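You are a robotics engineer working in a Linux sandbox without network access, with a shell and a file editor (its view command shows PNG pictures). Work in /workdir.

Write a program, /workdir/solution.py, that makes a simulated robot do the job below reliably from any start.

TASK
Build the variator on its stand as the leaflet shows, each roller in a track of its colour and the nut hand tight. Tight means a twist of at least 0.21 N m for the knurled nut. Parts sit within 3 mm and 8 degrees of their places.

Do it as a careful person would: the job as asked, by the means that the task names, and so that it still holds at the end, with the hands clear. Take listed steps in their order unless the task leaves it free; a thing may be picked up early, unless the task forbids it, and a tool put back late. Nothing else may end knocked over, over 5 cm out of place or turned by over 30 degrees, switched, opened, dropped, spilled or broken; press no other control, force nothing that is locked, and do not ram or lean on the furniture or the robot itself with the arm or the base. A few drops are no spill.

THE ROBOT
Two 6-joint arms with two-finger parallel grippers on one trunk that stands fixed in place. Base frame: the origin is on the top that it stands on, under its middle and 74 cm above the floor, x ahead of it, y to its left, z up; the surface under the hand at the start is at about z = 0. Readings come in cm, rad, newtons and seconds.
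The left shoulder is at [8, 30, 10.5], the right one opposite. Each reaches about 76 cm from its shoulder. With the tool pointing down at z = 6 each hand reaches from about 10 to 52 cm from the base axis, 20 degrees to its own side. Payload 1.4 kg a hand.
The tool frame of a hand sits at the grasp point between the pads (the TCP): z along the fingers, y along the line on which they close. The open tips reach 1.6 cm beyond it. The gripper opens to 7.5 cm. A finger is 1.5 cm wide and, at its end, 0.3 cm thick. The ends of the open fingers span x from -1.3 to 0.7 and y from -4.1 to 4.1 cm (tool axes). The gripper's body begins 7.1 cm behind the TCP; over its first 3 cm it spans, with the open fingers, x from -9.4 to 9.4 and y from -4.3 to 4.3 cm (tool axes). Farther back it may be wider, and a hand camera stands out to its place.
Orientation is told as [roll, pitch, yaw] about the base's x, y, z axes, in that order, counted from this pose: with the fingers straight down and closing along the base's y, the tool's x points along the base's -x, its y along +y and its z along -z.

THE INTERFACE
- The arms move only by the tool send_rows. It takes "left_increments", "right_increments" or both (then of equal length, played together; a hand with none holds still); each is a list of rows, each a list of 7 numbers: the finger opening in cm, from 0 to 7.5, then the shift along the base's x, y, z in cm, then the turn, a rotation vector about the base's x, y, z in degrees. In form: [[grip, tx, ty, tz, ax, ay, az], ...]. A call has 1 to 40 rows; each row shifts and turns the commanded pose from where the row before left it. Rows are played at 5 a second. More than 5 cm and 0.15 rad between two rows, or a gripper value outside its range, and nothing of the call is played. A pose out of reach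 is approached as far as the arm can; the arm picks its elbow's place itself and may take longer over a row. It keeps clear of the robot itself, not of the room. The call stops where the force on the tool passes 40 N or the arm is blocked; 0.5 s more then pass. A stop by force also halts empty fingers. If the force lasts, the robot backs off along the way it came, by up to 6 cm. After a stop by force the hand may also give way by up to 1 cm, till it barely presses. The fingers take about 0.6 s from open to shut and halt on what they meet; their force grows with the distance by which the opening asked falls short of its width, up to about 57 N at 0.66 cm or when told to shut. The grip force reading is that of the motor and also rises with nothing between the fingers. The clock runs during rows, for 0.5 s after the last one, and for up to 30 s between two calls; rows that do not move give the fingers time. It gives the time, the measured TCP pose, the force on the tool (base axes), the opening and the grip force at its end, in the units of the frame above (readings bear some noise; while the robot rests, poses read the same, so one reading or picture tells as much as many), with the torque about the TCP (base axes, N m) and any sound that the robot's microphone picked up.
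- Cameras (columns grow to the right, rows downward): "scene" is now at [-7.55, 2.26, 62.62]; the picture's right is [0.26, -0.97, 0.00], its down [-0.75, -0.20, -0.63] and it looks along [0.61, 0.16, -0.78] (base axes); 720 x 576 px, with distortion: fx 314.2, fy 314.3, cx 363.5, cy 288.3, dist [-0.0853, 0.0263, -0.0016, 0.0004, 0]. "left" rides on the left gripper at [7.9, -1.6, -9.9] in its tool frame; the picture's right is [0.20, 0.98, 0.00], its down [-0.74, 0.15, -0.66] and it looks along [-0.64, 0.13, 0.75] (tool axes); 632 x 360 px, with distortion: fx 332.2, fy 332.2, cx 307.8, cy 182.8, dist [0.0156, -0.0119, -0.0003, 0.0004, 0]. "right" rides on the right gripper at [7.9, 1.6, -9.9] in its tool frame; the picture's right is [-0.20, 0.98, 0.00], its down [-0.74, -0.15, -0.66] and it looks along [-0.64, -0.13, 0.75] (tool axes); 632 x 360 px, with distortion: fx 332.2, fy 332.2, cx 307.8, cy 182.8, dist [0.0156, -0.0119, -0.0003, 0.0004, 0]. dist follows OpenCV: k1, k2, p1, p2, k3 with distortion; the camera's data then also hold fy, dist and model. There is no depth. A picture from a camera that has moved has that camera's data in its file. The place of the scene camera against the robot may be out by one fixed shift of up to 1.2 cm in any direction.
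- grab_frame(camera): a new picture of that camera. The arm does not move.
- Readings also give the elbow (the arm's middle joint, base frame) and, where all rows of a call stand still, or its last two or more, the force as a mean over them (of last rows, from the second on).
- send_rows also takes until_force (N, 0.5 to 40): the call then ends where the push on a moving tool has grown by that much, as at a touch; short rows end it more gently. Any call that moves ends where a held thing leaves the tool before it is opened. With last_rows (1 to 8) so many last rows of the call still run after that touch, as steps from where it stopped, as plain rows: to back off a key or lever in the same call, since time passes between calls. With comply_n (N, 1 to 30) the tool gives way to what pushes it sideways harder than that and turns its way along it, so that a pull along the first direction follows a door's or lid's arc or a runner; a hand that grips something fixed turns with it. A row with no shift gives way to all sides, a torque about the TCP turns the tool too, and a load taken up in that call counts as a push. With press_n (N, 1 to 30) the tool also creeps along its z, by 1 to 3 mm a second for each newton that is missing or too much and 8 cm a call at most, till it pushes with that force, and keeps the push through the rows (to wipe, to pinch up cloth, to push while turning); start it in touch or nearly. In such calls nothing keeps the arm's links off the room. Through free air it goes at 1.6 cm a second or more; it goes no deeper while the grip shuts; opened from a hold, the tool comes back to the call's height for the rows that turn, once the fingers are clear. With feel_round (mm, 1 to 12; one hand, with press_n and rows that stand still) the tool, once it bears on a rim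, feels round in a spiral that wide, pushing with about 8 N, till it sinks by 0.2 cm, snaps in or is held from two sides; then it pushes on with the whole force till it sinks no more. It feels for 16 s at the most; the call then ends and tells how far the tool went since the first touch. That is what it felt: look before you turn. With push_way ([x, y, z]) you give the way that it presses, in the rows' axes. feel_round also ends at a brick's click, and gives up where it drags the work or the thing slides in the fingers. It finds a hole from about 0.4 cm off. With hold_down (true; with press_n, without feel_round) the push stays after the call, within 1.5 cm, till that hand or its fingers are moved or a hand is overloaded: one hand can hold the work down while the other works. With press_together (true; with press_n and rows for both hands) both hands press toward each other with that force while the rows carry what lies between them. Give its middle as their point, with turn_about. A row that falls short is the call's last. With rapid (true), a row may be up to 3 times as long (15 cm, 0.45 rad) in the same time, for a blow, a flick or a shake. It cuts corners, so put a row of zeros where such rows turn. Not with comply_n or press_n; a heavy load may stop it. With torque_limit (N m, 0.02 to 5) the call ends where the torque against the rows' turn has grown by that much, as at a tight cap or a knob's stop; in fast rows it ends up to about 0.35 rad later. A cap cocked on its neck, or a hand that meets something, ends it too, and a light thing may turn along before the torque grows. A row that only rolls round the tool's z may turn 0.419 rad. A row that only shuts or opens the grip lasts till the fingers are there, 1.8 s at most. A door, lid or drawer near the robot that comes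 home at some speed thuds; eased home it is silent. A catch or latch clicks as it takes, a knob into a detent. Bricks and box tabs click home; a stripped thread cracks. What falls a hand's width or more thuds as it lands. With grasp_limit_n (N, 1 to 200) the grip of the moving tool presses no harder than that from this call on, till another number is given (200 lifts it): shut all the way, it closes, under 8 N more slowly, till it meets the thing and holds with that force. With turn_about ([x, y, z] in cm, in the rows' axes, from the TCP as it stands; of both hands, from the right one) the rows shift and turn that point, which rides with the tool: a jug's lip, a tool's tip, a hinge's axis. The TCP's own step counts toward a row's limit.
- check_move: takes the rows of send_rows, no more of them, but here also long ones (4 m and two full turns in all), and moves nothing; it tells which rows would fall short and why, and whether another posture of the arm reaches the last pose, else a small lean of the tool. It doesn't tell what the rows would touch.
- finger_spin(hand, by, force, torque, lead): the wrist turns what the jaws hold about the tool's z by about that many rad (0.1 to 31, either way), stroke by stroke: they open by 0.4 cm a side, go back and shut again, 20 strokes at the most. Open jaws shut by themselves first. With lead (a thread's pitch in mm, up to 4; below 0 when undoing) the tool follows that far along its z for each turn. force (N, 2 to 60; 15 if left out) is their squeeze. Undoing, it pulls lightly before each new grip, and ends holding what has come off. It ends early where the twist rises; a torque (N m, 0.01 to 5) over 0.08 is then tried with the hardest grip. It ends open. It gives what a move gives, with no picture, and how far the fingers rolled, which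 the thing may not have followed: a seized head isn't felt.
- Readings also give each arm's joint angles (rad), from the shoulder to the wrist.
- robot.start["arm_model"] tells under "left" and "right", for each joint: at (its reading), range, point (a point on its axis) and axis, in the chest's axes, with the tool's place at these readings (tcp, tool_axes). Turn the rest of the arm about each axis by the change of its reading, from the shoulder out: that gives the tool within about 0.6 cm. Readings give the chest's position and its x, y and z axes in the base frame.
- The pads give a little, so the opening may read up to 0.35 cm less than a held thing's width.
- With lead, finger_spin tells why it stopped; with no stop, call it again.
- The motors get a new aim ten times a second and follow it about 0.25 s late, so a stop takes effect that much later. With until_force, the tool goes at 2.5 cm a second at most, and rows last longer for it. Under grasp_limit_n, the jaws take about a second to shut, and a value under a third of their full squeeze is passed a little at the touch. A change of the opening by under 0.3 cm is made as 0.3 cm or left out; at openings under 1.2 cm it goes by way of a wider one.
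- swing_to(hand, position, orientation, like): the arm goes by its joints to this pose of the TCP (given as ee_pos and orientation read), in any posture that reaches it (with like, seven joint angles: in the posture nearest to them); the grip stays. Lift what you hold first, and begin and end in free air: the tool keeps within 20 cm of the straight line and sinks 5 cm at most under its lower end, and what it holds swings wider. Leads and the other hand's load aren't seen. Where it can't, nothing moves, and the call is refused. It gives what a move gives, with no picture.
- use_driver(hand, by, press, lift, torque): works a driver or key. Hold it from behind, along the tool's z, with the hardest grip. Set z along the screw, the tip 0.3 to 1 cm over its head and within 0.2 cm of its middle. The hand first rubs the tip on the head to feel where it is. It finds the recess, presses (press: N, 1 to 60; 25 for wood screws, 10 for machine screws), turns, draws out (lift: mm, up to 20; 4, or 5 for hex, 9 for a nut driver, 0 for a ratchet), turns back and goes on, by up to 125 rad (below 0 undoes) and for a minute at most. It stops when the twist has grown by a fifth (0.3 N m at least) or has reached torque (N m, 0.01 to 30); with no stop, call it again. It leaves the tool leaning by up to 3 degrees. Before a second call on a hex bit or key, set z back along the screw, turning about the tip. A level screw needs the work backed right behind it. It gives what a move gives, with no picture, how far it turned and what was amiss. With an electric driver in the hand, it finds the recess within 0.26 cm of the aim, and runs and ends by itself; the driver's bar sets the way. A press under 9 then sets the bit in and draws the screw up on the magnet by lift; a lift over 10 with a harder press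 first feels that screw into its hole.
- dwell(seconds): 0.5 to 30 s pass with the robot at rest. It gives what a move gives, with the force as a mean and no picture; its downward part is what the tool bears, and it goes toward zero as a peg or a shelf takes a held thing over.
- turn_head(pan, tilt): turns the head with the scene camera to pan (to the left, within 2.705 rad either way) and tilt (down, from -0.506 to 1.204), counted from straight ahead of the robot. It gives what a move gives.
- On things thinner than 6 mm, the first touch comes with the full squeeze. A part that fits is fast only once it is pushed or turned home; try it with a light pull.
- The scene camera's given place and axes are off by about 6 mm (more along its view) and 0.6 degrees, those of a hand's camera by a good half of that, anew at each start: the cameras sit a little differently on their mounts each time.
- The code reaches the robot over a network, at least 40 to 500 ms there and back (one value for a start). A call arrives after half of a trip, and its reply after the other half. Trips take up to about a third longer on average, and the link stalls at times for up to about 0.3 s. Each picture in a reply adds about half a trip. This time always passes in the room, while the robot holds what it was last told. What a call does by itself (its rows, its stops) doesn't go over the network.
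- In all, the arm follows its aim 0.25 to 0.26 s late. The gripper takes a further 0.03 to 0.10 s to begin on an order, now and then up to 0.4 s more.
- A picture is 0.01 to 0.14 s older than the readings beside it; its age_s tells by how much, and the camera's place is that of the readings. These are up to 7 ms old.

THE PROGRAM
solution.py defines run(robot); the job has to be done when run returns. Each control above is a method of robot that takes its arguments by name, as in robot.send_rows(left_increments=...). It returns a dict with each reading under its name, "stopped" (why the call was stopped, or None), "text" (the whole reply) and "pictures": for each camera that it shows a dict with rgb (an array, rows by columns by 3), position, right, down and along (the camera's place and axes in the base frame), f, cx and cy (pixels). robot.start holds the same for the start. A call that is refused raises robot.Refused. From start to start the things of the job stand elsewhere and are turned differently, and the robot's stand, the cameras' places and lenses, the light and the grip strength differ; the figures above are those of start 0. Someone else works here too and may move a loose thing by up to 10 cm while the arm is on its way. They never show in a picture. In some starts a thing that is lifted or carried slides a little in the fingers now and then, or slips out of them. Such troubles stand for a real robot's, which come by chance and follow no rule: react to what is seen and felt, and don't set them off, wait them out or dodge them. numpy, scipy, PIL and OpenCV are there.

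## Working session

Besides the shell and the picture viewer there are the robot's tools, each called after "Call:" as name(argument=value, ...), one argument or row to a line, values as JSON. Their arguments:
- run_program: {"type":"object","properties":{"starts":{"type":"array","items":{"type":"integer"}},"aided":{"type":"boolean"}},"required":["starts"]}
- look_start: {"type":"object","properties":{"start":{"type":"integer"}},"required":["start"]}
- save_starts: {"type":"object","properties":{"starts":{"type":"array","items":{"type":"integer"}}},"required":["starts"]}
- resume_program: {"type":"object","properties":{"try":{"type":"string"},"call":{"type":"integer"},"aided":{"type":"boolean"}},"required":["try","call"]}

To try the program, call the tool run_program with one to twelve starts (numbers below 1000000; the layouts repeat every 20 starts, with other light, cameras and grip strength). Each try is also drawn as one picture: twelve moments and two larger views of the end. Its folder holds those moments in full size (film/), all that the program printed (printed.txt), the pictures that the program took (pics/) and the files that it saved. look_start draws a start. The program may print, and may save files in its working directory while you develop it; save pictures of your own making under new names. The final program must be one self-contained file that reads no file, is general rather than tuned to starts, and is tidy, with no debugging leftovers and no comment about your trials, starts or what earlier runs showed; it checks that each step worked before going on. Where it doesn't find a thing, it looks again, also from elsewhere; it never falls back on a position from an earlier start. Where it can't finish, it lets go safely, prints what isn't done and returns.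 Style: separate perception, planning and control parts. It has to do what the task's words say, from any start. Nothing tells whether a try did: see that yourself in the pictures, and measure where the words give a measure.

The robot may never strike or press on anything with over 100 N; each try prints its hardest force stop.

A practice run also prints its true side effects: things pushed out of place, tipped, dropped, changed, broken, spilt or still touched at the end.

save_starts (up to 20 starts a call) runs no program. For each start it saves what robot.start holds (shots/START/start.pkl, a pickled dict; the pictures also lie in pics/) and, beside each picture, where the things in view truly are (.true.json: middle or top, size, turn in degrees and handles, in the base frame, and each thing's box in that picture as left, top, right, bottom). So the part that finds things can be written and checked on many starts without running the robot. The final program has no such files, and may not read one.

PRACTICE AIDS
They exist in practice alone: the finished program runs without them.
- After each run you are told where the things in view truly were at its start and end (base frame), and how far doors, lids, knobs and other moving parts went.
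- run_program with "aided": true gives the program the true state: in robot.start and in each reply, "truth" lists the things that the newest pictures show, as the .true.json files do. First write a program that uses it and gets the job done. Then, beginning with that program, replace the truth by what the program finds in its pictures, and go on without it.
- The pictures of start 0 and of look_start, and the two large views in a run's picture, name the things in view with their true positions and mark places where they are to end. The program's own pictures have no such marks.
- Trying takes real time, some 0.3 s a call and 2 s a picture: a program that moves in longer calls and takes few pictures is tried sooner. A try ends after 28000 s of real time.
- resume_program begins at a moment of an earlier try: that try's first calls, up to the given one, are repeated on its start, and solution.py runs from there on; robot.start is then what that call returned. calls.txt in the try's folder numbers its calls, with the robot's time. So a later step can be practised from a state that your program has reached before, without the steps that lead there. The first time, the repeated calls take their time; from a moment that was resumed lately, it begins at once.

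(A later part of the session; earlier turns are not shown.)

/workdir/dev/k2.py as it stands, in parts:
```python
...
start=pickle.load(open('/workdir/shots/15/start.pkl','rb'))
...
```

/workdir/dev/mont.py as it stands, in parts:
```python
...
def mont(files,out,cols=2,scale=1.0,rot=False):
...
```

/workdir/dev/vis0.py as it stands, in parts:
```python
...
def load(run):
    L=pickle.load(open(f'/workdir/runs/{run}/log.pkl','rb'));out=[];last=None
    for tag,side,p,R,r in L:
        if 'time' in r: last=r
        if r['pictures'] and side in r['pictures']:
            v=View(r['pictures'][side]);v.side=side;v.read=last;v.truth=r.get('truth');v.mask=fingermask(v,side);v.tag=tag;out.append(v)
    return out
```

```bash
cd /workdir && cat dev/vis0.py dev/models0.py
```

```text
import numpy as np, cv2, pickle
from scipy.spatial.transform import Rotation as Rot
np.set_printoptions(precision=2,suppress=True,linewidth=200)
def rv(v): return Rot.from_rotvec(np.asarray(v,float)).as_matrix()
def T(R=np.eye(3),p=(0,0,0)):
    M=np.eye(4);M[:3,:3]=R;M[:3,3]=p;return M
inv=np.linalg.inv
def ap(M,P): return P@M[:3,:3].T+M[:3,3]
class View:
    def __init__(s,pic):
        s.rgb=pic['rgb'];s.f=np.array([pic['f'],pic.get('fy',pic['f'])]);s.c=np.array([pic['cx'],pic['cy']]);s.dist=np.array(pic.get('dist',[0]*5),float)
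        R=np.c_[pic['right'],pic['down'],pic['along']];R=Rot.from_matrix(R).as_matrix()
        s.pose=T(R,pic['position'])
        im=cv2.GaussianBlur(s.rgb.astype(np.float32),(0,0),0.7)
        lg=np.log(im+20)
        ch=np.dstack([lg.mean(2),2*(lg[...,0]-lg[...,1]),1.5*(0.5*(lg[...,0]+lg[...,1])-lg[...,2])])
        s.gx=cv2.Scharr(ch,-1,1,0)/32;s.gy=cv2.Scharr(ch,-1,0,1)/32
    def proj(s,P):
        x=P[...,:2]/np.maximum(P[...,2:],1e-3);r2=(x**2).sum(-1,keepdims=True);r2=np.minimum(r2,3);k1,k2,p1,p2,k3=s.dist
        a,b=x[...,:1],x[...,1:]
        x=x*(1+k1*r2+k2*r2**2)+np.concatenate([2*p1*a*b+p2*(r2+2*a*a),p1*(r2+2*b*b)+2*p2*a*b],-1)
        return x*s.f+s.c
    def resp(s,uv,n):
        m=uv.astype(np.float32)
        gx=cv2.remap(s.gx,m[...,0],m[...,1],cv2.INTER_LINEAR);gy=cv2.remap(s.gy,m[...,0],m[...,1],cv2.INTER_LINEAR)
        a=((gx*n[...,:1]+gy*n[...,1:])**2).sum(-1);tot=(gx**2+gy**2).sum(-1)+1e-9
        g=np.sqrt(a)*(a/tot)**2
        return g
def circle(r,z,n=60,a0=0,a1=2*np.pi):
    a=a0+(np.arange(n)+.5)/n*(a1-a0)
    return np.c_[r*np.cos(a),r*np.sin(a),np.full(n,z)],np.c_[-np.sin(a),np.cos(a),np.zeros(n)]
def seg(a,b,n=6):
    a=np.array(a,float);b=np.array(b,float);t=(np.arange(n)+.5)/n
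    return a+t[:,None]*(b-a),np.tile((b-a)/np.linalg.norm(b-a),(n,1))
def limbs(r,z0,z1,eye,n=8):
    d=np.hypot(eye[0],eye[1]);a=np.arctan2(eye[1],eye[0]);b=np.arccos(min(r/d,0.999))
    return [seg([r*np.cos(a+k*b),r*np.sin(a+k*b),z0],[r*np.cos(a+k*b),r*np.sin(a+k*b),z1],n) for k in(1,-1)]
def turn(es,n,a0=0):
    out=[]
    for k in range(n):
        R=rv([0,0,a0+2*np.pi*k/n]);out+=[(p@R.T,t@R.T) for p,t in es]
    return out
def cat(es): return np.vstack([e[0] for e in es]),np.vstack([e[1] for e in es])
def fold(P,n,a0=0):
    a=np.arctan2(P[...,1],P[...,0])-a0;r=np.hypot(P[...,0],P[...,1]);a=(a+np.pi/n)%(2*np.pi/n)-np.pi/n
    return r*np.cos(a),np.abs(r*np.sin(a))
def visible(solid,P,eye):
    d=eye-P;d/=np.linalg.norm(d,axis=1)[:,None]
    t=np.arange(0.15,9,0.08)
    return ~solid(P[:,None]+t[:,None]*d[:,None]).any(1)
def fingermask(v,side):
    g=v.rgb.astype(float);m=np.zeros(g.shape[:2],np.uint8)
    if side=='left':
        polys=[[(405,150),(420,155),(550,300),(575,360),(300,360),(300,330),(385,330),(390,170)],[(212,115),(232,120),(205,290),(200,360),(20,360),(15,300),(150,185)]]
    else:
        polys=[[(405,115),(390,125),(440,330),(440,360),(600,360),(600,290),(450,170)],[(212,150),(232,155),(250,325),(320,330),(320,360),(50,360),(90,290)]]
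    for p in polys: cv2.fillPoly(m,[np.array(p)],1)
    return m
def prep(v,model,prm,M):
    eye=inv(M)[:3,3];P,Tn=model.edges(prm,eye)
    vis=visible(lambda X:model.solid(prm,X),P,eye)
    uv=v.proj(ap(M,P));h,w=v.rgb.shape[:2]
    ins=(uv[:,0]>3)&(uv[:,0]<w-4)&(uv[:,1]>3)&(uv[:,1]<h-4)
    vis&=ins
    if getattr(v,'mask',None) is not None:
        q=np.clip(np.round(uv).astype(int),0,[w-1,h-1]);vis&=v.mask[q[:,1],q[:,0]]==0
    t=v.proj(ap(M,P+0.01*Tn))-uv;t/=np.linalg.norm(t,axis=1)[:,None]+1e-12
    return P,vis,uv,np.c_[-t[:,1],t[:,0]]
def delta(x): return T(rv(x[3:]),x[:3])
def cem(v,model,prm,M,sig,iters=12,n=300,seed=0,g0=0.04):
    rng=np.random.default_rng(seed);sig=np.array(sig,float)
    c=np.array(model.mid)
    for it in range(iters):
        P,vis,uv,nr=prep(v,model,prm,M);P=P[vis];nr=nr[vis]
        X=rng.normal(size=(n,6))*sig;X[0]=0
        Rs=Rot.from_rotvec(X[:,3:]).as_matrix()
        Q=np.einsum('nij,pj->npi',Rs,P-c)+c
        Q=ap(M,Q)+X[:,None,:3]
        g=v.resp(v.proj(Q),nr[None]);sc=(g/(g+g0)).mean(1)
        o=np.argsort(-sc)[:10];x=X[o[0]]
        M=T(p=x[:3])@M@T(p=c)@T(rv(x[3:]))@T(p=-c)
        sig=sig*0.78
    return M,sc.max()
def match(v,uv,nr,W):
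    s=np.arange(-W,W+.01,0.25)
    g=v.resp(uv[:,None]+s[:,None]*nr[:,None],nr[:,None])
    pk=np.zeros_like(g,bool);pk[:,1:-1]=(g[:,1:-1]>=g[:,:-2])&(g[:,1:-1]>g[:,2:])
    w=g*pk*np.exp(-0.5*(s/(0.6*W))**2);k=w.argmax(1);i=np.arange(len(k));ok=w[i,k]>0
    gg=g[i,k]
    return s[k],ok*gg/(gg+0.04)
def refine(v,model,prm,M,Ws=(4,3,3,2,2)):
    for W in Ws:
        P,vis,uv,nr=prep(v,model,prm,M);P,uv,nr=P[vis],uv[vis],nr[vis]
        d,w=match(v,uv,nr,W)
        J=np.stack([((v.proj(ap(M@delta(np.eye(6)[k]*1e-4),P))-uv)*nr).sum(1)/1e-4 for k in range(6)],1)
        x=np.zeros(6)
        for _ in range(5):
            ww=w/(1+((d-J@x)/(W/4))**2)
            x=np.linalg.solve(J.T@(J*ww[:,None])+np.diag([1,1,1,50,50,50]),J.T@(ww*d))
        M=M@delta(x)
    return M
def bundle(vs,Ms,model,prm,free,W=3,iters=4,damp=30):
    prm=dict(prm);nf=len(free)
    for it in range(iters):
        blocks=[]
        for v,M in zip(vs,Ms):
            P,vis,uv,nr=prep(v,model,prm,M);eye=inv(M)[:3,3]
            uv,nr=uv[vis],nr[vis];d,w=match(v,uv,nr,W)
            J=[((v.proj(ap(M@delta(np.eye(6)[k]*1e-4),P[vis]))-uv)*nr).sum(1)/1e-4 for k in range(6)]
            K=[((v.proj(ap(M,model.edges({**prm,k:prm[k]+1e-4},eye)[0][vis]))-uv)*nr).sum(1)/1e-4 for k in free]
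            blocks.append((np.stack(J,1),np.stack(K,1),d,w))
        n=6*len(vs)+nf;x=np.zeros(n)
        for _ in range(5):
            A=np.diag(np.r_[np.tile([1.,1,1,50,50,50],len(vs)),np.full(nf,damp)]);b=np.zeros(n);rs=[]
            for i,(J,K,d,w) in enumerate(blocks):
                idx=np.r_[6*i:6*i+6,n-nf:n];JJ=np.c_[J,K];r=d-JJ@x[idx];ww=w/(1+(r/(W/4))**2)
                A[np.ix_(idx,idx)]+=JJ.T@(JJ*ww[:,None]);b[idx]+=JJ.T@(ww*d);rs.append(np.abs(r[w>0.3]))
            x=np.linalg.solve(A,b)
        Ms=[M@delta(x[6*i:6*i+6]) for i,M in enumerate(Ms)]
        for k,dx in zip(free,x[n-nf:]): prm[k]+=dx
    print('med res',np.median(np.concatenate(rs)),{k:round(float(x),3) for k,x in prm.items()})
    return Ms,prm
def draw(v,model,prm,M,scale=3,box=None,pad=12):
    P,vis,uv,nr=prep(v,model,prm,M)
    im=cv2.resize(v.rgb[...,::-1],None,fx=scale,fy=scale,interpolation=cv2.INTER_CUBIC)
    for p in uv[vis]: cv2.circle(im,tuple(np.round(((p+.5)*scale-.5)*16).astype(int)),18,(255,0,255),-1,cv2.LINE_AA,4)
    lo=np.maximum(uv[vis].min(0)-pad,0).astype(int)*scale;hi=(uv[vis].max(0)+pad).astype(int)*scale
    return im[lo[1]:hi[1],lo[0]:hi[0]][::-1,::-1].copy()
def load(run):
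    L=pickle.load(open(f'/workdir/runs/{run}/log.pkl','rb'));out=[];last=None
    for tag,side,p,R,r in L:
        if 'time' in r: last=r
        if r['pictures'] and side in r['pictures']:
            v=View(r['pictures'][side]);v.side=side;v.read=last;v.truth=r.get('truth');v.mask=fingermask(v,side);v.tag=tag;out.append(v)
    return out
from vis0 import *
def rz(P): return np.hypot(P[...,0],P[...,1]),P[...,2]
class Pulley:
    mid=(0,0,3)
    prm=dict(rf=5.6,zf=1.1,ro=5.1,ri=4.9,zr=3.3,ho=1.6,hi=1.25,zh=3.2,r0=3.9,r1=5.0,t=0.15,zt=4.9,wi=0.85,wo=1.05,zw=2.3,zb=1.3,pr0=3.9,pz0=1.7,pr1=4.7,pz1=2.3,pw=0.75)
    @staticmethod
    def edges(p,eye):
        g=type('p',(),p)
        es=[circle(g.rf,g.zf,70),circle(g.ro,g.zr,90),circle(g.ri,g.zr,90),circle(g.ho,g.zh,40),circle(g.hi,g.zh,40),circle(g.ro,g.zb,60)]
        rib=[seg([g.r0,s*g.t,g.zt],[g.r1,s*g.t,g.zt],4) for s in(1,-1)]+[seg([r,s*g.t,g.zr],[r,s*g.t,g.zt],5) for s in(1,-1) for r in(g.r0,g.r1)]+[seg([r,-g.t,g.zt],[r,g.t,g.zt],1) for r in (g.r0,g.r1)]
        es+=turn(rib,3)
        es+=turn([seg([2.1,s*w,g.zw],[4.5,s*w,g.zw],8) for s in(1,-1) for w in(g.wi,g.wo)]+[seg([g.pr0,-g.pw,g.pz0],[g.pr0,g.pw,g.pz0],4),seg([g.pr1,-g.pw,g.pz1],[g.pr1,g.pw,g.pz1],4)],6,np.pi/6)
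        return cat(es)
    @staticmethod
    def solid(p,P):
        g=type('p',(),p);r,z=rz(P);e=0.03
        x,y=fold(P,3);u,w=fold(P,6,np.pi/6)
        return (z>0)&(((r<g.rf-e)&(z<g.zf-e)&(z>g.zf-.3))|((r<g.ro-e)&(r>g.ri+e)&(z<g.zr-e))|((r<g.ho-e)&(r>g.hi+e)&(z<g.zh-e))|((x>g.r0+e)&(x<g.r1-e)&(y<g.t-e)&(z<g.zt-e))|((w>g.wi+e)&(w<g.wo-e)&(z<g.zw-e)&(r<g.ro)&(r>g.ho)))
class Plate:
    mid=(0,0,1.5)
    prm=dict(ro=4.65,zo=0.2,ho=1.3,hi=0.8,zh=2.6,zl=1.6,n0=3.5,n1=4.55,nw=0.7,lw=1.05,zb=1.6,hb=1.3,zi=2.5)
    @staticmethod
    def edges(p,eye):
        g=type('p',(),p)
        es=[circle(g.ho,g.zh,36),circle(g.hi,g.zi,30),circle(g.hb,g.zb,30)]+limbs(g.ho,1.75,2.55,eye,4)
        n=[circle(g.ro,g.zo,26,0.42,2*np.pi/3-0.42),seg([g.n0,-g.nw,g.zl],[g.n0,g.nw,g.zl],7)]
        for s in(1,-1): n+=[seg([g.n0,s*g.nw,g.zl],[g.n1,s*g.nw,g.zl],6),seg([g.n1,s*g.nw,g.zl],[g.n1-.07,s*g.lw,g.zl],2)]
        return cat(es+turn(n,3))
    @staticmethod
    def solid(p,P):
        g=type('p',(),p);r,z=rz(P);e=0.04;x,y=fold(P,3)
        cone=g.zl+(g.zo-g.zl)*np.clip((r-1.8)/(g.ro-1.8),0,1)
        top=np.maximum(cone,g.zl-np.clip(y-g.lw,0,9)*2.2)
        return ((r<g.ho-e)&(r>g.hi+e)&(z<g.zh-e)&(z>1.4))|((r<g.ro-.1)&(r>g.hi)&(z<top-e)&(z>top-.3)&~((x>g.n0-e)&(y<g.nw+e)))
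class Stand:
    mid=(0,0,4)
    prm=dict(r0=7.5,z0=0.,r1=7.5,z1=1.6,r2=7.1,z2=2.0,rc=1.8,zc=2.7,rs=0.7,zs=8.0,rt=0.6,rp=0.52,zt=9.25)
    @staticmethod
    def edges(p,eye):
        g=type('p',(),p)
        return cat([circle(g.r0,g.z0,90),circle(g.r1,g.z1,90),circle(g.r2,g.z2,90),circle(g.rc,g.zc,50),circle(g.rp,g.zt,24)]+limbs(g.rs,2.8,7.8,eye,20)+limbs(g.rt,8.2,9.1,eye,4))
    @staticmethod
    def solid(p,P):
        g=type('p',(),p);r,z=rz(P);e=0.03
        return (z>0)&((r<np.interp(z,[g.z1,g.z2],[g.r1,g.r2])-e)&(z<g.z2-e)|(r<g.rc-e)&(z<g.zc-e)|(r<g.rs-e)&(z<g.zs-e)|(r<g.rt-e)&(z<g.zt-.1))
class Bush:
    mid=(0,0,2)
    prm=dict(ro=1.2,ri=0.78,h=4.0,rt=1.15,zi=3.9,rb=1.2)
    @staticmethod
    def edges(p,eye):
        g=type('p',(),p)
        return cat([circle(g.rt,g.h,36),circle(g.ri,g.zi,30),circle(g.rb,0,36)]+limbs(g.ro,0.1,3.9,eye,14))
    @staticmethod
    def solid(p,P):
        g=type('p',(),p);r,z=rz(P);e=0.03
        return (z>0)&(z<g.zi-e)&(r<g.ro-e)&(r>g.ri+e)
class Nut(Bush):
    mid=(0,0,.75)
    prm=dict(ro=1.6,ri=0.62,h=1.5,rt=1.55,zi=1.45,rb=1.58)
    @staticmethod
    def edges(p,eye):
        g=type('p',(),p)
        return cat([circle(g.rt,g.h,40),circle(g.ri,g.zi,24),circle(g.rb,0,40)]+limbs(g.ro,0.1,1.4,eye,6))
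class Slide:
    mid=(0,0,.75)
    prm=dict(a=0.6,b=0.95,h=1.5,zs=0.6,bs=0.62,sw=0.22,sx=-0.15,ab=0.6)
    @staticmethod
    def edges(p,eye):
        g=type('p',(),p);es=[]
        def poly(ps,ns):
            for a,b,n in zip(ps[:-1],ps[1:],ns):
                for s in(1,-1): es.append(seg(np.array(a)*[1,s,1],np.array(b)*[1,s,1],n))
        poly([(-g.a,0,g.h),(-g.a,g.b,g.h),(g.a,g.b,g.h),(g.a,g.sw,g.h),(g.sx,g.sw,g.h),(g.sx,0,g.h)],[5,6,4,4,1])
        poly([(-g.ab,0,0),(-g.ab,g.bs,0),(g.a,g.bs,0),(g.a,g.sw,0),(g.sx,g.sw,0),(g.sx,0,0)],[3,6,2,4,1])
        for x in(g.a,-g.a): poly([(x,g.b,g.h),(x,g.b,g.zs),(x,g.bs,g.zs),(x if x>0 else -g.ab,g.bs,0)],[4,2,3])
        poly([(g.a,g.b,g.zs),(-g.a,g.b,g.zs)],[6]);poly([(g.a,g.sw,0),(g.a,g.sw,g.h)],[7])
        return cat(es)
    @staticmethod
    def solid(p,P):
        g=type('p',(),p);x,y,z=P[...,0],np.abs(P[...,1]),P[...,2];e=0.02
        return (np.abs(x)<g.a-e)&(z>e)&(z<g.h-e)&((y<g.bs-e)|(y<g.b-e)&(z>g.zs+e))&~((y<g.sw+e)&(x>g.sx-e))
class Roller(Bush):
    mid=(0,0,0)
    prm=dict(ro=1.0,ri=0.42,h=0.75,rt=0.95,rm=0.68,hl=0.7)
    @staticmethod
    def edges(p,eye):
        g=type('p',(),p);es=limbs(g.ro,-0.6,0.6,eye,8)
        for s in(1,-1): es+=[circle(g.rt,s*g.h,30),circle(g.rm,s*g.h,20),circle(g.ri,s*g.h,14)]
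        return cat(es)
    @staticmethod
    def solid(p,P):
        g=type('p',(),p);r,z=rz(P);e=0.03
        return (np.abs(z)<g.h-e)&(r<g.rt-e)
```

```bash
cd /workdir && cat dev/k2.py dev/k3.py dev/mont.py dev/e2.py; ls runs/004_start13/pics | head -80; python -c "
import pickle
s=pickle.load(open('shots/0/start.pkl','rb'))
for k,v in s.items():
    if k not in('pictures',): print(k, v if k!='text' else v[:300])
"
```

```text
from models0 import *
exec(open('kin1.py').read())
from scipy.optimize import least_squares
DOWN=np.diag([-1.,1,-1])
def ori2R(o): return Rot.from_euler('xyz',o).as_matrix()@DOWN
L=pickle.load(open('/workdir/runs/005_start15/log.pkl','rb'))
start=pickle.load(open('/workdir/shots/15/start.pkl','rb'))
Ms,prm=pickle.load(open('../tmp/Ms3.pkl','rb'))
D=[];hist={'left':[],'right':[]};i=0
for tag,side,p,R,r in L:
    if 'time' in r: hist[side].append(r)
    elif tag in('stand','step'):
        pic=r['pictures'][side];Rc=Rot.from_matrix(np.c_[pic['right'],pic['down'],pic['along']]).as_matrix()
        h=hist[side];q=np.array(h[-1][side+'_joint angles'])[IDX];qp=np.array(h[-2][side+'_joint angles'])[IDX]
        D.append(dict(side=side,tag=tag,cam=T(Rc,pic['position']),q=q,dq=q-qp,M=Ms[i],tcp=T(ori2R(h[-1][side+'_orientation']),h[-1][side+'_ee_pos'])));i+=1
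if __name__=='__main__':
  for side in('left','right'):
    K=Kin(start,side);d=[x for x in D if x['side']==side and x['tag']=='stand']
    print('fk-read',np.array([K.fk(x['q'])[0]-x['tcp'][:3,3] for x in d]).std(0),np.array([K.fk(x['q'])[0]-x['tcp'][:3,3] for x in d]).mean(0),'mount',np.array([(inv(x['tcp'])@x['cam'])[:3,3] for x in d]).mean(0),np.array([(inv(x['tcp'])@x['cam'])[:3,3] for x in d]).std(0))
    for use in ('om','omg','omb','omgb','omgbs','omgbt'):
        def res(z):
            out=[]
            for x in d:
                p,R,A,P=K.fk(x['q'],True)
                com=p-12*R[:,2];tq=np.einsum('ij,ij->i',np.cross(com-P,[0,0,-1.]),A)/30
                dq=z[:6]+('g' in use)*z[12:18]*tq+('b' in use)*z[18:24]*np.clip(x['dq']/0.02,-1,1)+('s' in use)*z[27:33]*(x['q']-K.at)+('t' in use)*z[27:33]*np.tanh(tq*30/1.0)
                p2,R2=K.fk(x['q']+dq)
                W=T(R2,p2)@inv(T(R,p))@x['cam']@delta(z[6:12])@x['M']
                out+=list((ap(W,np.array([0,0,3.]))-[27.5,2.8,3.0]-z[24:27])/0.05)+list(W[:2,2]/0.003)
            return np.r_[out,z[:6]/0.04,z[6:9]/.3,z[9:12]/.006,z[12:18]/.03,z[18:24]/.02,z[24:27]/[.03,.03,.2],z[27:33]/.02]
        r=least_squares(res,np.zeros(33));e=r.fun[:5*len(d)].reshape(-1,5)*[.05,.05,.05,.172,.172];z=r.x
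        print(side,use,'rms',np.sqrt((e**2).mean(0)).round(3).tolist(),'\n   off',np.degrees(z[:6]),'mount',z[6:9],np.degrees(z[9:12]),'g',np.degrees(z[12:18]),'b',np.degrees(z[18:24]),z[24:27],'s',np.degrees(z[27:33]))
from k2 import *
for side in('left','right'):
    K=Kin(start,side);d=[x for x in D if x['side']==side and x['tag']=='stand']
    for use in ('om','omB','omBgb','omBgbf'):
        def res(z):
            out=[]
            for x in d:
                p,R,A,P=K.fk(x['q'],True)
                com=p-12*R[:,2];tq=np.einsum('ij,ij->i',np.cross(com-P,[0,0,-1.]),A)/30
                dq=z[:6]+('g' in use)*z[12:18]*tq+('b' in use)*z[18:24]*np.clip(x['dq']/0.02,-1,1)
                p2,R2=K.fk(x['q']+dq)
                B=T(p=K.pt[0])@T(rv(np.r_[z[27:29],0]*('B' in use)))@T(p=-K.pt[0])
                M=x['M'].copy();M[2,3]*=1+z[29]*('f' in use)
                W=B@T(R2,p2)@inv(T(R,p))@x['cam']@delta(z[6:12])@M
                out+=list((ap(W,np.array([0,0,3.]))-[27.5,2.8,3.0]-z[24:27])/0.05)+list(W[:2,2]/0.003)
            return np.r_[out,z[:6]/0.04,z[6:9]/.3,z[9:12]/.006,z[12:18]/.03,z[18:24]/.02,z[24:27]/[.1,.1,.3],z[27:30]/.02]
        r=least_squares(res,np.zeros(30),loss='soft_l1');e=r.fun[:5*len(d)].reshape(-1,5)*[.05,.05,.05,.172,.172];z=r.x
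        print(side,use,'med',np.median(np.abs(e),0).round(3).tolist(),'\n   off',np.degrees(z[:6]),'mount',z[6:9],np.degrees(z[9:12]),'g',np.degrees(z[12:18]),'b',np.degrees(z[18:24]),z[24:27],'B',np.degrees(z[27:29]),z[29].round(4))
        if side=='left' and use=='omB':
            for x,ee in zip(d,e): print('     ',ee,x['q'],(inv(x['tcp'])@x['cam'])[:3,3],x['M'][:3,3])
import sys,cv2,numpy as np,os
def mont(files,out,cols=2,scale=1.0,rot=False):
    ims=[]
    for f in files:
        im=cv2.imread(f) if isinstance(f,str) else f
        if rot: im=im[::-1,::-1].copy()
        if scale!=1: im=cv2.resize(im,None,fx=scale,fy=scale,interpolation=cv2.INTER_CUBIC if scale>1 else cv2.INTER_AREA)
        if isinstance(f,str): cv2.putText(im,os.path.basename(f)[:-4],(5,18),0,0.6,(0,255,255),1)
        ims.append(im)
    h=max(i.shape[0] for i in ims);w=max(i.shape[1] for i in ims)
    ims=[cv2.copyMakeBorder(i,0,h-i.shape[0],0,w-i.shape[1],0) for i in ims]
    while len(ims)%cols: ims.append(ims[0]*0)
    cv2.imwrite(out,np.vstack([np.hstack(ims[i:i+cols]) for i in range(0,len(ims),cols)]))
if __name__=='__main__':
    mont(sys.argv[5:],sys.argv[1],int(sys.argv[2]),float(sys.argv[3]),sys.argv[4]=='1')
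def run(robot):
    L=H(robot,'left');Rr=H(robot,'right')
    T={}
    for t in robot.start['truth']:
        T.setdefault(t['name'],[]).append(t)
    print(robot.start['truth'])
    def views(A,c,ztop,vs):
        for lean,roll,dz in vs:
            p=np.array([c[0],c[1],ztop+dz])
            R=toolR(A.side,p,lean,roll)
            A.go(p,R,hold=1);A.pic()
    try:
        c=T['ramp plate'][0]['centre']
        L.go([c[0],c[1],12],toolR('left',c))
        views(L,c,3.5,[(0,0,2.5),(0,45,2.5),(0,90,2.5),(0,-45,2.5),(0,-90,2.5),(-20,0,3),(-35,0,4),(25,0,3),(40,0,3.5)])
        L.go([c[0],c[1],13],toolR('left',c))
        c=T['pulley face'][0]['centre']
        L.go([c[0],c[1],12],toolR('left',c,10))
        views(L,c,6.3,[(0,0,2.5),(0,45,2.5),(0,90,2.5),(0,-45,2.5),(0,-90,2.5),(25,0,3),(40,0,3.5),(0,0,4)])
        c=[c[0]-4,c[1]+1]
        views(L,c,6.3,[(30,0,2.5),(50,0,2.5)])
        c=[c[0]+8,c[1]-2]
        views(L,c,6.3,[(5,0,2.5)])
        c=T['steel bush'][0]['centre']
        L.go([c[0],c[1],12],toolR('left',c))
        views(L,c,4.9,[(0,0,2),(-30,0,3),(30,0,2)])
        L.go([30,30,13],DOWN)
        c=T['variator stand'][0]['centre']
        Rr.go([c[0],c[1],14],toolR('right',c,10))
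        views(Rr,c,9.3,[(0,0,2.5),(20,0,2.5),(40,0,2.5)])
        Rr.go([c[0]-6,c[1]-7,12],toolR('right',c,40))
        Rr.go([c[0]-3,c[1]-3.5,7],toolR('right',c,50),hold=1);Rr.pic()
        Rr.go([c[0]-6,c[1]-7,12],toolR('right',c,10))
        c=T['slide piece'][1]['centre']
        Rr.go([c[0],c[1],10],toolR('right',c))
        views(Rr,c,2.4,[(0,0,0.8),(0,45,.8),(0,90,.8),(0,-45,.8),(0,-90,.8),(-30,0,1),(30,0,1),(30,60,3),(30,-60,3)])
        c=T['knurled nut'][0]['centre']
        Rr.go([c[0],c[1],8],toolR('right',c))
        views(Rr,c,2.4,[(0,0,.8),(-30,0,1),(30,0,1)])
        c=T['blue roller'][1]['centre']
        Rr.go([c[0],c[1],8],toolR('right',c))
        views(Rr,c,2.9,[(0,0,2),(0,90,2),(0,-90,2),(30,0,2)])
    finally:
        save()
000_left.json
000_left.png
000_right.json
000_right.png
000_scene.json
000_scene.png
003_left.json
003_left.png
006_left.json
006_left.png
008_left.json
008_left.png
011_left.json
011_left.png
013_left.json
013_left.png
016_left.json
016_left.png
018_left.json
018_left.png
020_left.json
020_left.png
023_left.json
023_left.png
028_left.json
028_left.png
030_left.json
030_left.png
033_left.json
033_left.png
036_left.json
036_left.png
038_left.json
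038_left.png
041_left.json
041_left.png
043_left.json
043_left.png
045_left.json
045_left.png
048_left.json
048_left.png
050_left.json
050_left.png
052_left.json
052_left.png
056_left.json
056_left.png
058_left.json
058_left.png
061_left.json
061_left.png
066_right.json
066_right.png
068_right.json
068_right.png
071_right.json
071_right.png
074_right.json
074_right.png
079_right.json
079_right.png
082_right.json
082_right.png
084_right.json
084_right.png
087_right.json
087_right.png
089_right.json
089_right.png
092_right.json
092_right.png
094_right.json
094_right.png
097_right.json
097_right.png
099_right.json
099_right.png
103_right.json
103_right.png
stopped None
text time: 0.0
left_ee_pos: [39.75, 29.67, 11.31]
left_orientation: [-0.005, 0.021, -0.002]
left_ft_force: [0.4, 0.3, 0.0]
left_torque: [-0.04, 0.01, -0.01]
left_grip_width: 7.5
left_finger_force: 0.1
left_joint angles: [0.007, 0.449, 0.0, 1.325, 1.389, 1.566, 0.005]
left_elbow: [19.41, 29.9, 34.3]
right
time 0.0
left_ee_pos [39.75, 29.67, 11.31]
left_orientation [-0.005, 0.021, -0.002]
left_ft_force [0.4, 0.3, 0.0]
left_torque [-0.04, 0.01, -0.01]
left_grip_width 7.5
left_finger_force 0.1
left_joint angles [0.007, 0.449, 0.0, 1.325, 1.389, 1.566, 0.005]
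left_elbow [19.41, 29.9, 34.3]
right_ee_pos [39.78, -29.65, 12.03]
right_orientation [0.005, 0.031, 0.002]
right_ft_force [-0.2, 0.4, 0.0]
right_torque [-0.02, 0.01, -0.05]
right_grip_width 7.5
right_finger_force 0.0
right_joint angles [0.007, 0.461, 0.0, 1.279, 1.431, 1.566, 0.005]
right_elbow [19.79, -29.91, 34.11]
chest position [-0.02, 0.02, 10.5]
chest axes [[1.0, 0.0, 0.0], [0.0, 1.0, 0.0], [0.0, 0.0, 1.0]]
head pan, tilt [0.262, 0.887]
arm_model {'left': {'at': [0.00681, 0.44803, 0.0, 1.32453, 1.38963, 1.56573, 0.00576], 'range': [[-2.58309, 3.01942], [-1.53589, 2.05949], [0.0, 0.0], [0.03491, 3.05433], [-1.53589, 1.53589], [0.03491, 3.10669], [-2.05949, 2.05949]], 'point': [[6.0, 30.0, -4.09], [8.0, 29.98, 0.0], [8.0, 29.98, 0.0], [19.44, 29.91, 23.8], [44.64, 29.73, 24.77], [48.44, 29.71, 17.29], [44.42, 29.72, 13.84]], 'axis': [[0.0, 0.0, -1.0], [0.0068, 1.0, 0.0], [0.0, 0.0, 0.0], [0.0068, 1.0, 0.0], [0.0068, 1.0, 0.0], [0.9998, -0.0068, -0.0206], [0.0206, 0.0049, 0.9998]], 'slides': [False, False, False, False, False, False, False], 'tcp': [39.75, 29.66, 0.83], 'tool_axes': [[-0.9998, 0.001, 0.0206], [0.0009, 1.0, -0.0049], [-0.0206, -0.0049, -0.9998]]}, 'right': {'at': [0.00663, 0.46164, 0.0, 1.27915, 1.43169, 1.56573, 0.00436], 'range': [[-2.58309, 3.01942], [-1.53589, 2.05949], [0.0, 0.0], [0.03491, 3.05433], [-1.53589, 1.53589], [0.03491, 3.10669], [-2.05949, 2.05949]], 'point': [[6.0, -30.0, -4.09], [8.0, -29.98, 0.0], [8.0, -29.98, 0.0], [19.76, -29.91, 23.64], [44.92, -29.74, 25.41], [48.64, -29.71, 17.89], [44.58, -29.72, 14.49]], 'axis': [[0.0, 0.0, 1.0], [-0.0067, 1.0, 0.0], [0.0, 0.0, 0.0], [-0.0067, 1.0, 0.0], [-0.0067, 1.0, 0.0], [-0.9995, -0.0067, 0.0308], [-0.0309, 0.0049, -0.9995]], 'slides': [False, False, False, False, False, False, False],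 'tcp': [39.78, -29.67, 1.53], 'tool_axes': [[-0.9995, -0.0023, 0.0309], [-0.0021, 1.0, 0.005], [-0.0309, 0.0049, -0.9995]]}}
```

View /workdir/start0/pics/000_scene.png

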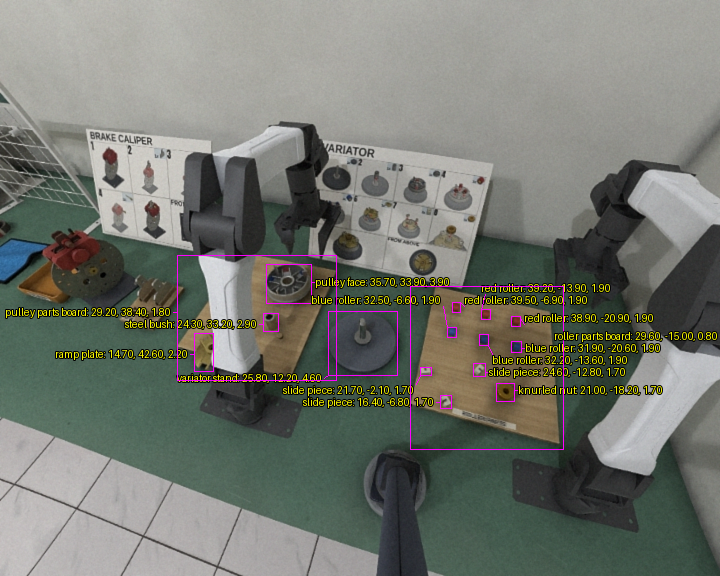

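```bash
cd /workdir && P=runs/004_start13/pics; python dev/mont.py tmp/m.png 2 1 1 $P/003_left.png $P/020_left.png $P/028_left.png $P/043_left.png $P/056_left.png $P/071_right.png $P/082_right.png $P/097_right.png; ls $P | tail -30; ls runs/003_start1/pics
```

```text
082_right.json
082_right.png
084_right.json
084_right.png
087_right.json
087_right.png
089_right.json
089_right.png
092_right.json
092_right.png
094_right.json
094_right.png
097_right.json
097_right.png
099_right.json
099_right.png
103_right.json
103_right.png
105_right.json
105_right.png
108_right.json
108_right.png
111_right.json
111_right.png
114_right.json
114_right.png
116_right.json
116_right.png
119_right.json
119_right.png
000_left.json
000_left.png
000_right.json
000_right.png
000_scene.json
000_scene.png
004_right.json
004_right.png
007_right.json
007_right.png
009_right.json
009_right.png
011_right.json
011_right.png
014_right.json
014_right.png
016_right.json
016_right.png
019_right.json
019_right.png
021_right.json
021_right.png
023_right.json
023_right.png
026_right.json
026_right.png
028_right.json
028_right.png
```

View /workdir/tmp/m.png

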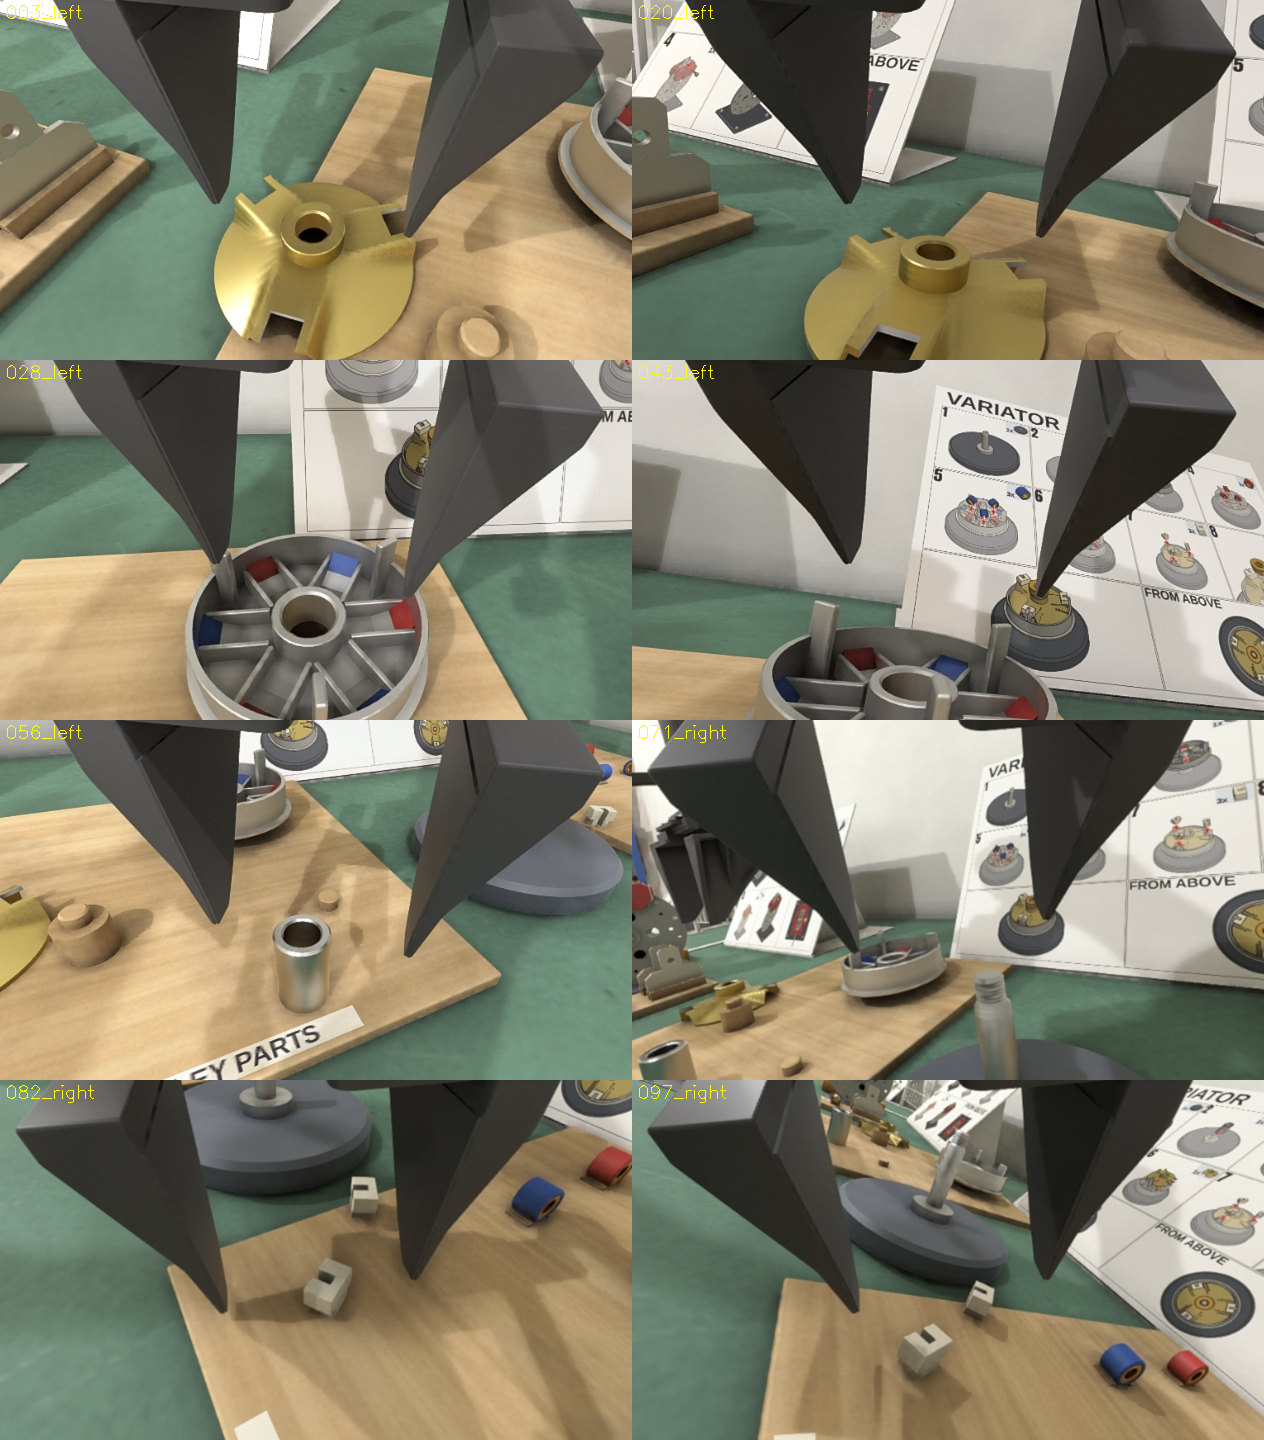

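```bash
cd /workdir/dev && cat g1.py g2.py; python - <<'E'
from vis0 import *
vs=load('005_start15')
for i,v in enumerate(vs):
    if v.tag not in('stand','step'): print(i,v.tag,v.side,v.read[v.side+'_grip_width'])
from mont import mont
ims=[v.rgb[...,::-1] for v in vs if v.tag not in('stand','step') and v.side=='left']
ims=[(255*(i/255.)**0.5).astype(np.uint8) for i in ims]
mont(ims[:4],'../tmp/m.png',2,1.3,True)
E
```

```text
from vis0 import *
from mont import mont
V=load('005_start15')
G=[v for v in V if v.tag=='grip' and v.side=='right'];O=[v for v in V if v.tag=='other']
def br(v,box,s):
    x0,y0,x1,y1=box;im=(255*(v.rgb[y0:y1,x0:x1,::-1]/255.)**0.55).astype(np.uint8)
    im=cv2.resize(im,None,fx=s,fy=s,interpolation=cv2.INTER_CUBIC)
    for x in range((x0+19)//20*20,x1,20): cv2.line(im,(int((x-x0+.5)*s),0),(int((x-x0+.5)*s),8),(0,0,255));cv2.putText(im,str(x),(int((x-x0)*s)-12,20),0,.35,(0,0,255))
    for y in range((y0+19)//20*20,y1,20): cv2.line(im,(0,int((y-y0+.5)*s)),(8,int((y-y0+.5)*s)),(0,0,255));cv2.putText(im,str(y),(10,int((y-y0)*s)+4),0,.35,(0,0,255))
    return im
cv2.imwrite('../tmp/a.png',np.hstack([br(G[2],(130,110,450,360),3),br(O[0],(0,40,200,290),3)]))
from vis0 import *
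DOWN=np.diag([-1.,1,-1])
def ori2R(o): return Rot.from_euler('xyz',o).as_matrix()@DOWN
V=load('005_start15')
G=[v for v in V if v.tag=='grip' and v.side=='right'];O=[v for v in V if v.tag=='other']
def tcp(v,s): return T(ori2R(v.read[s+'_orientation']),v.read[s+'_ee_pos'])
v=G[2];C=inv(tcp(v,'right'))@v.pose@delta(np.r_[-.25,.01,-.25,np.radians([-.09,.01,.03])]);print(C,v.read['right_grip_width'])
def hit(v,C,uv,ax,val):
    d=C[:3,:3]@np.r_[(np.array(uv)-v.c)/v.f,1];return C[:3,3]+d*(val-C[ax,3])/d[ax]
for uv in [(269.5,147),(276.5,165),(280,195),(284,240),(292,326),(263,175),(252,225),(236,298)]: print(uv,hit(v,C,uv,1,-1.7))
# stereo for tip corners and outer corners
def tri(a,b,g):
    da=C[:3,:3]@np.r_[(np.array(a)-v.c)/v.f,1];db=C[:3,:3]@np.r_[(np.array(b)-v.c)/v.f,1]
    o=C[:3,3];M=np.diag([1,-1,1.])
    s=np.linalg.lstsq(np.c_[da,-M@db],M@o-o,rcond=None)[0]
    return o+s[0]*da,M@(o+s[1]*db)
print('tip inner',tri((269.5,146.5),(352,131.5),3.4))
print('tip outer',tri((264,146.5),(357.5,130),3.4))
print('knee outer',tri((245,191),(381,170),3.4))
v=O[0];C=inv(tcp(v,'right'))@v.pose
print(C[:3,3])
for uv in [(96,51),(113,62),(116,90),(124,130),(135,170),(150,198),(168,215),(70,86),(45,113),(19,143),(16,148),(160,232),(138,262)]: print(uv,hit(v,C,uv,1,1.8),hit(v,C,uv,1,3.5))
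23 grip left 7.5
24 grip left 5.0
25 grip left 3.4
26 grip left 1.99
27 grip left 0.0
75 grip right 7.5
76 grip right 5.0
77 grip right 3.4
78 grip right 1.99
79 grip right 0.0
80 other left 2.01
81 other left 2.01
82 other left 2.01
```

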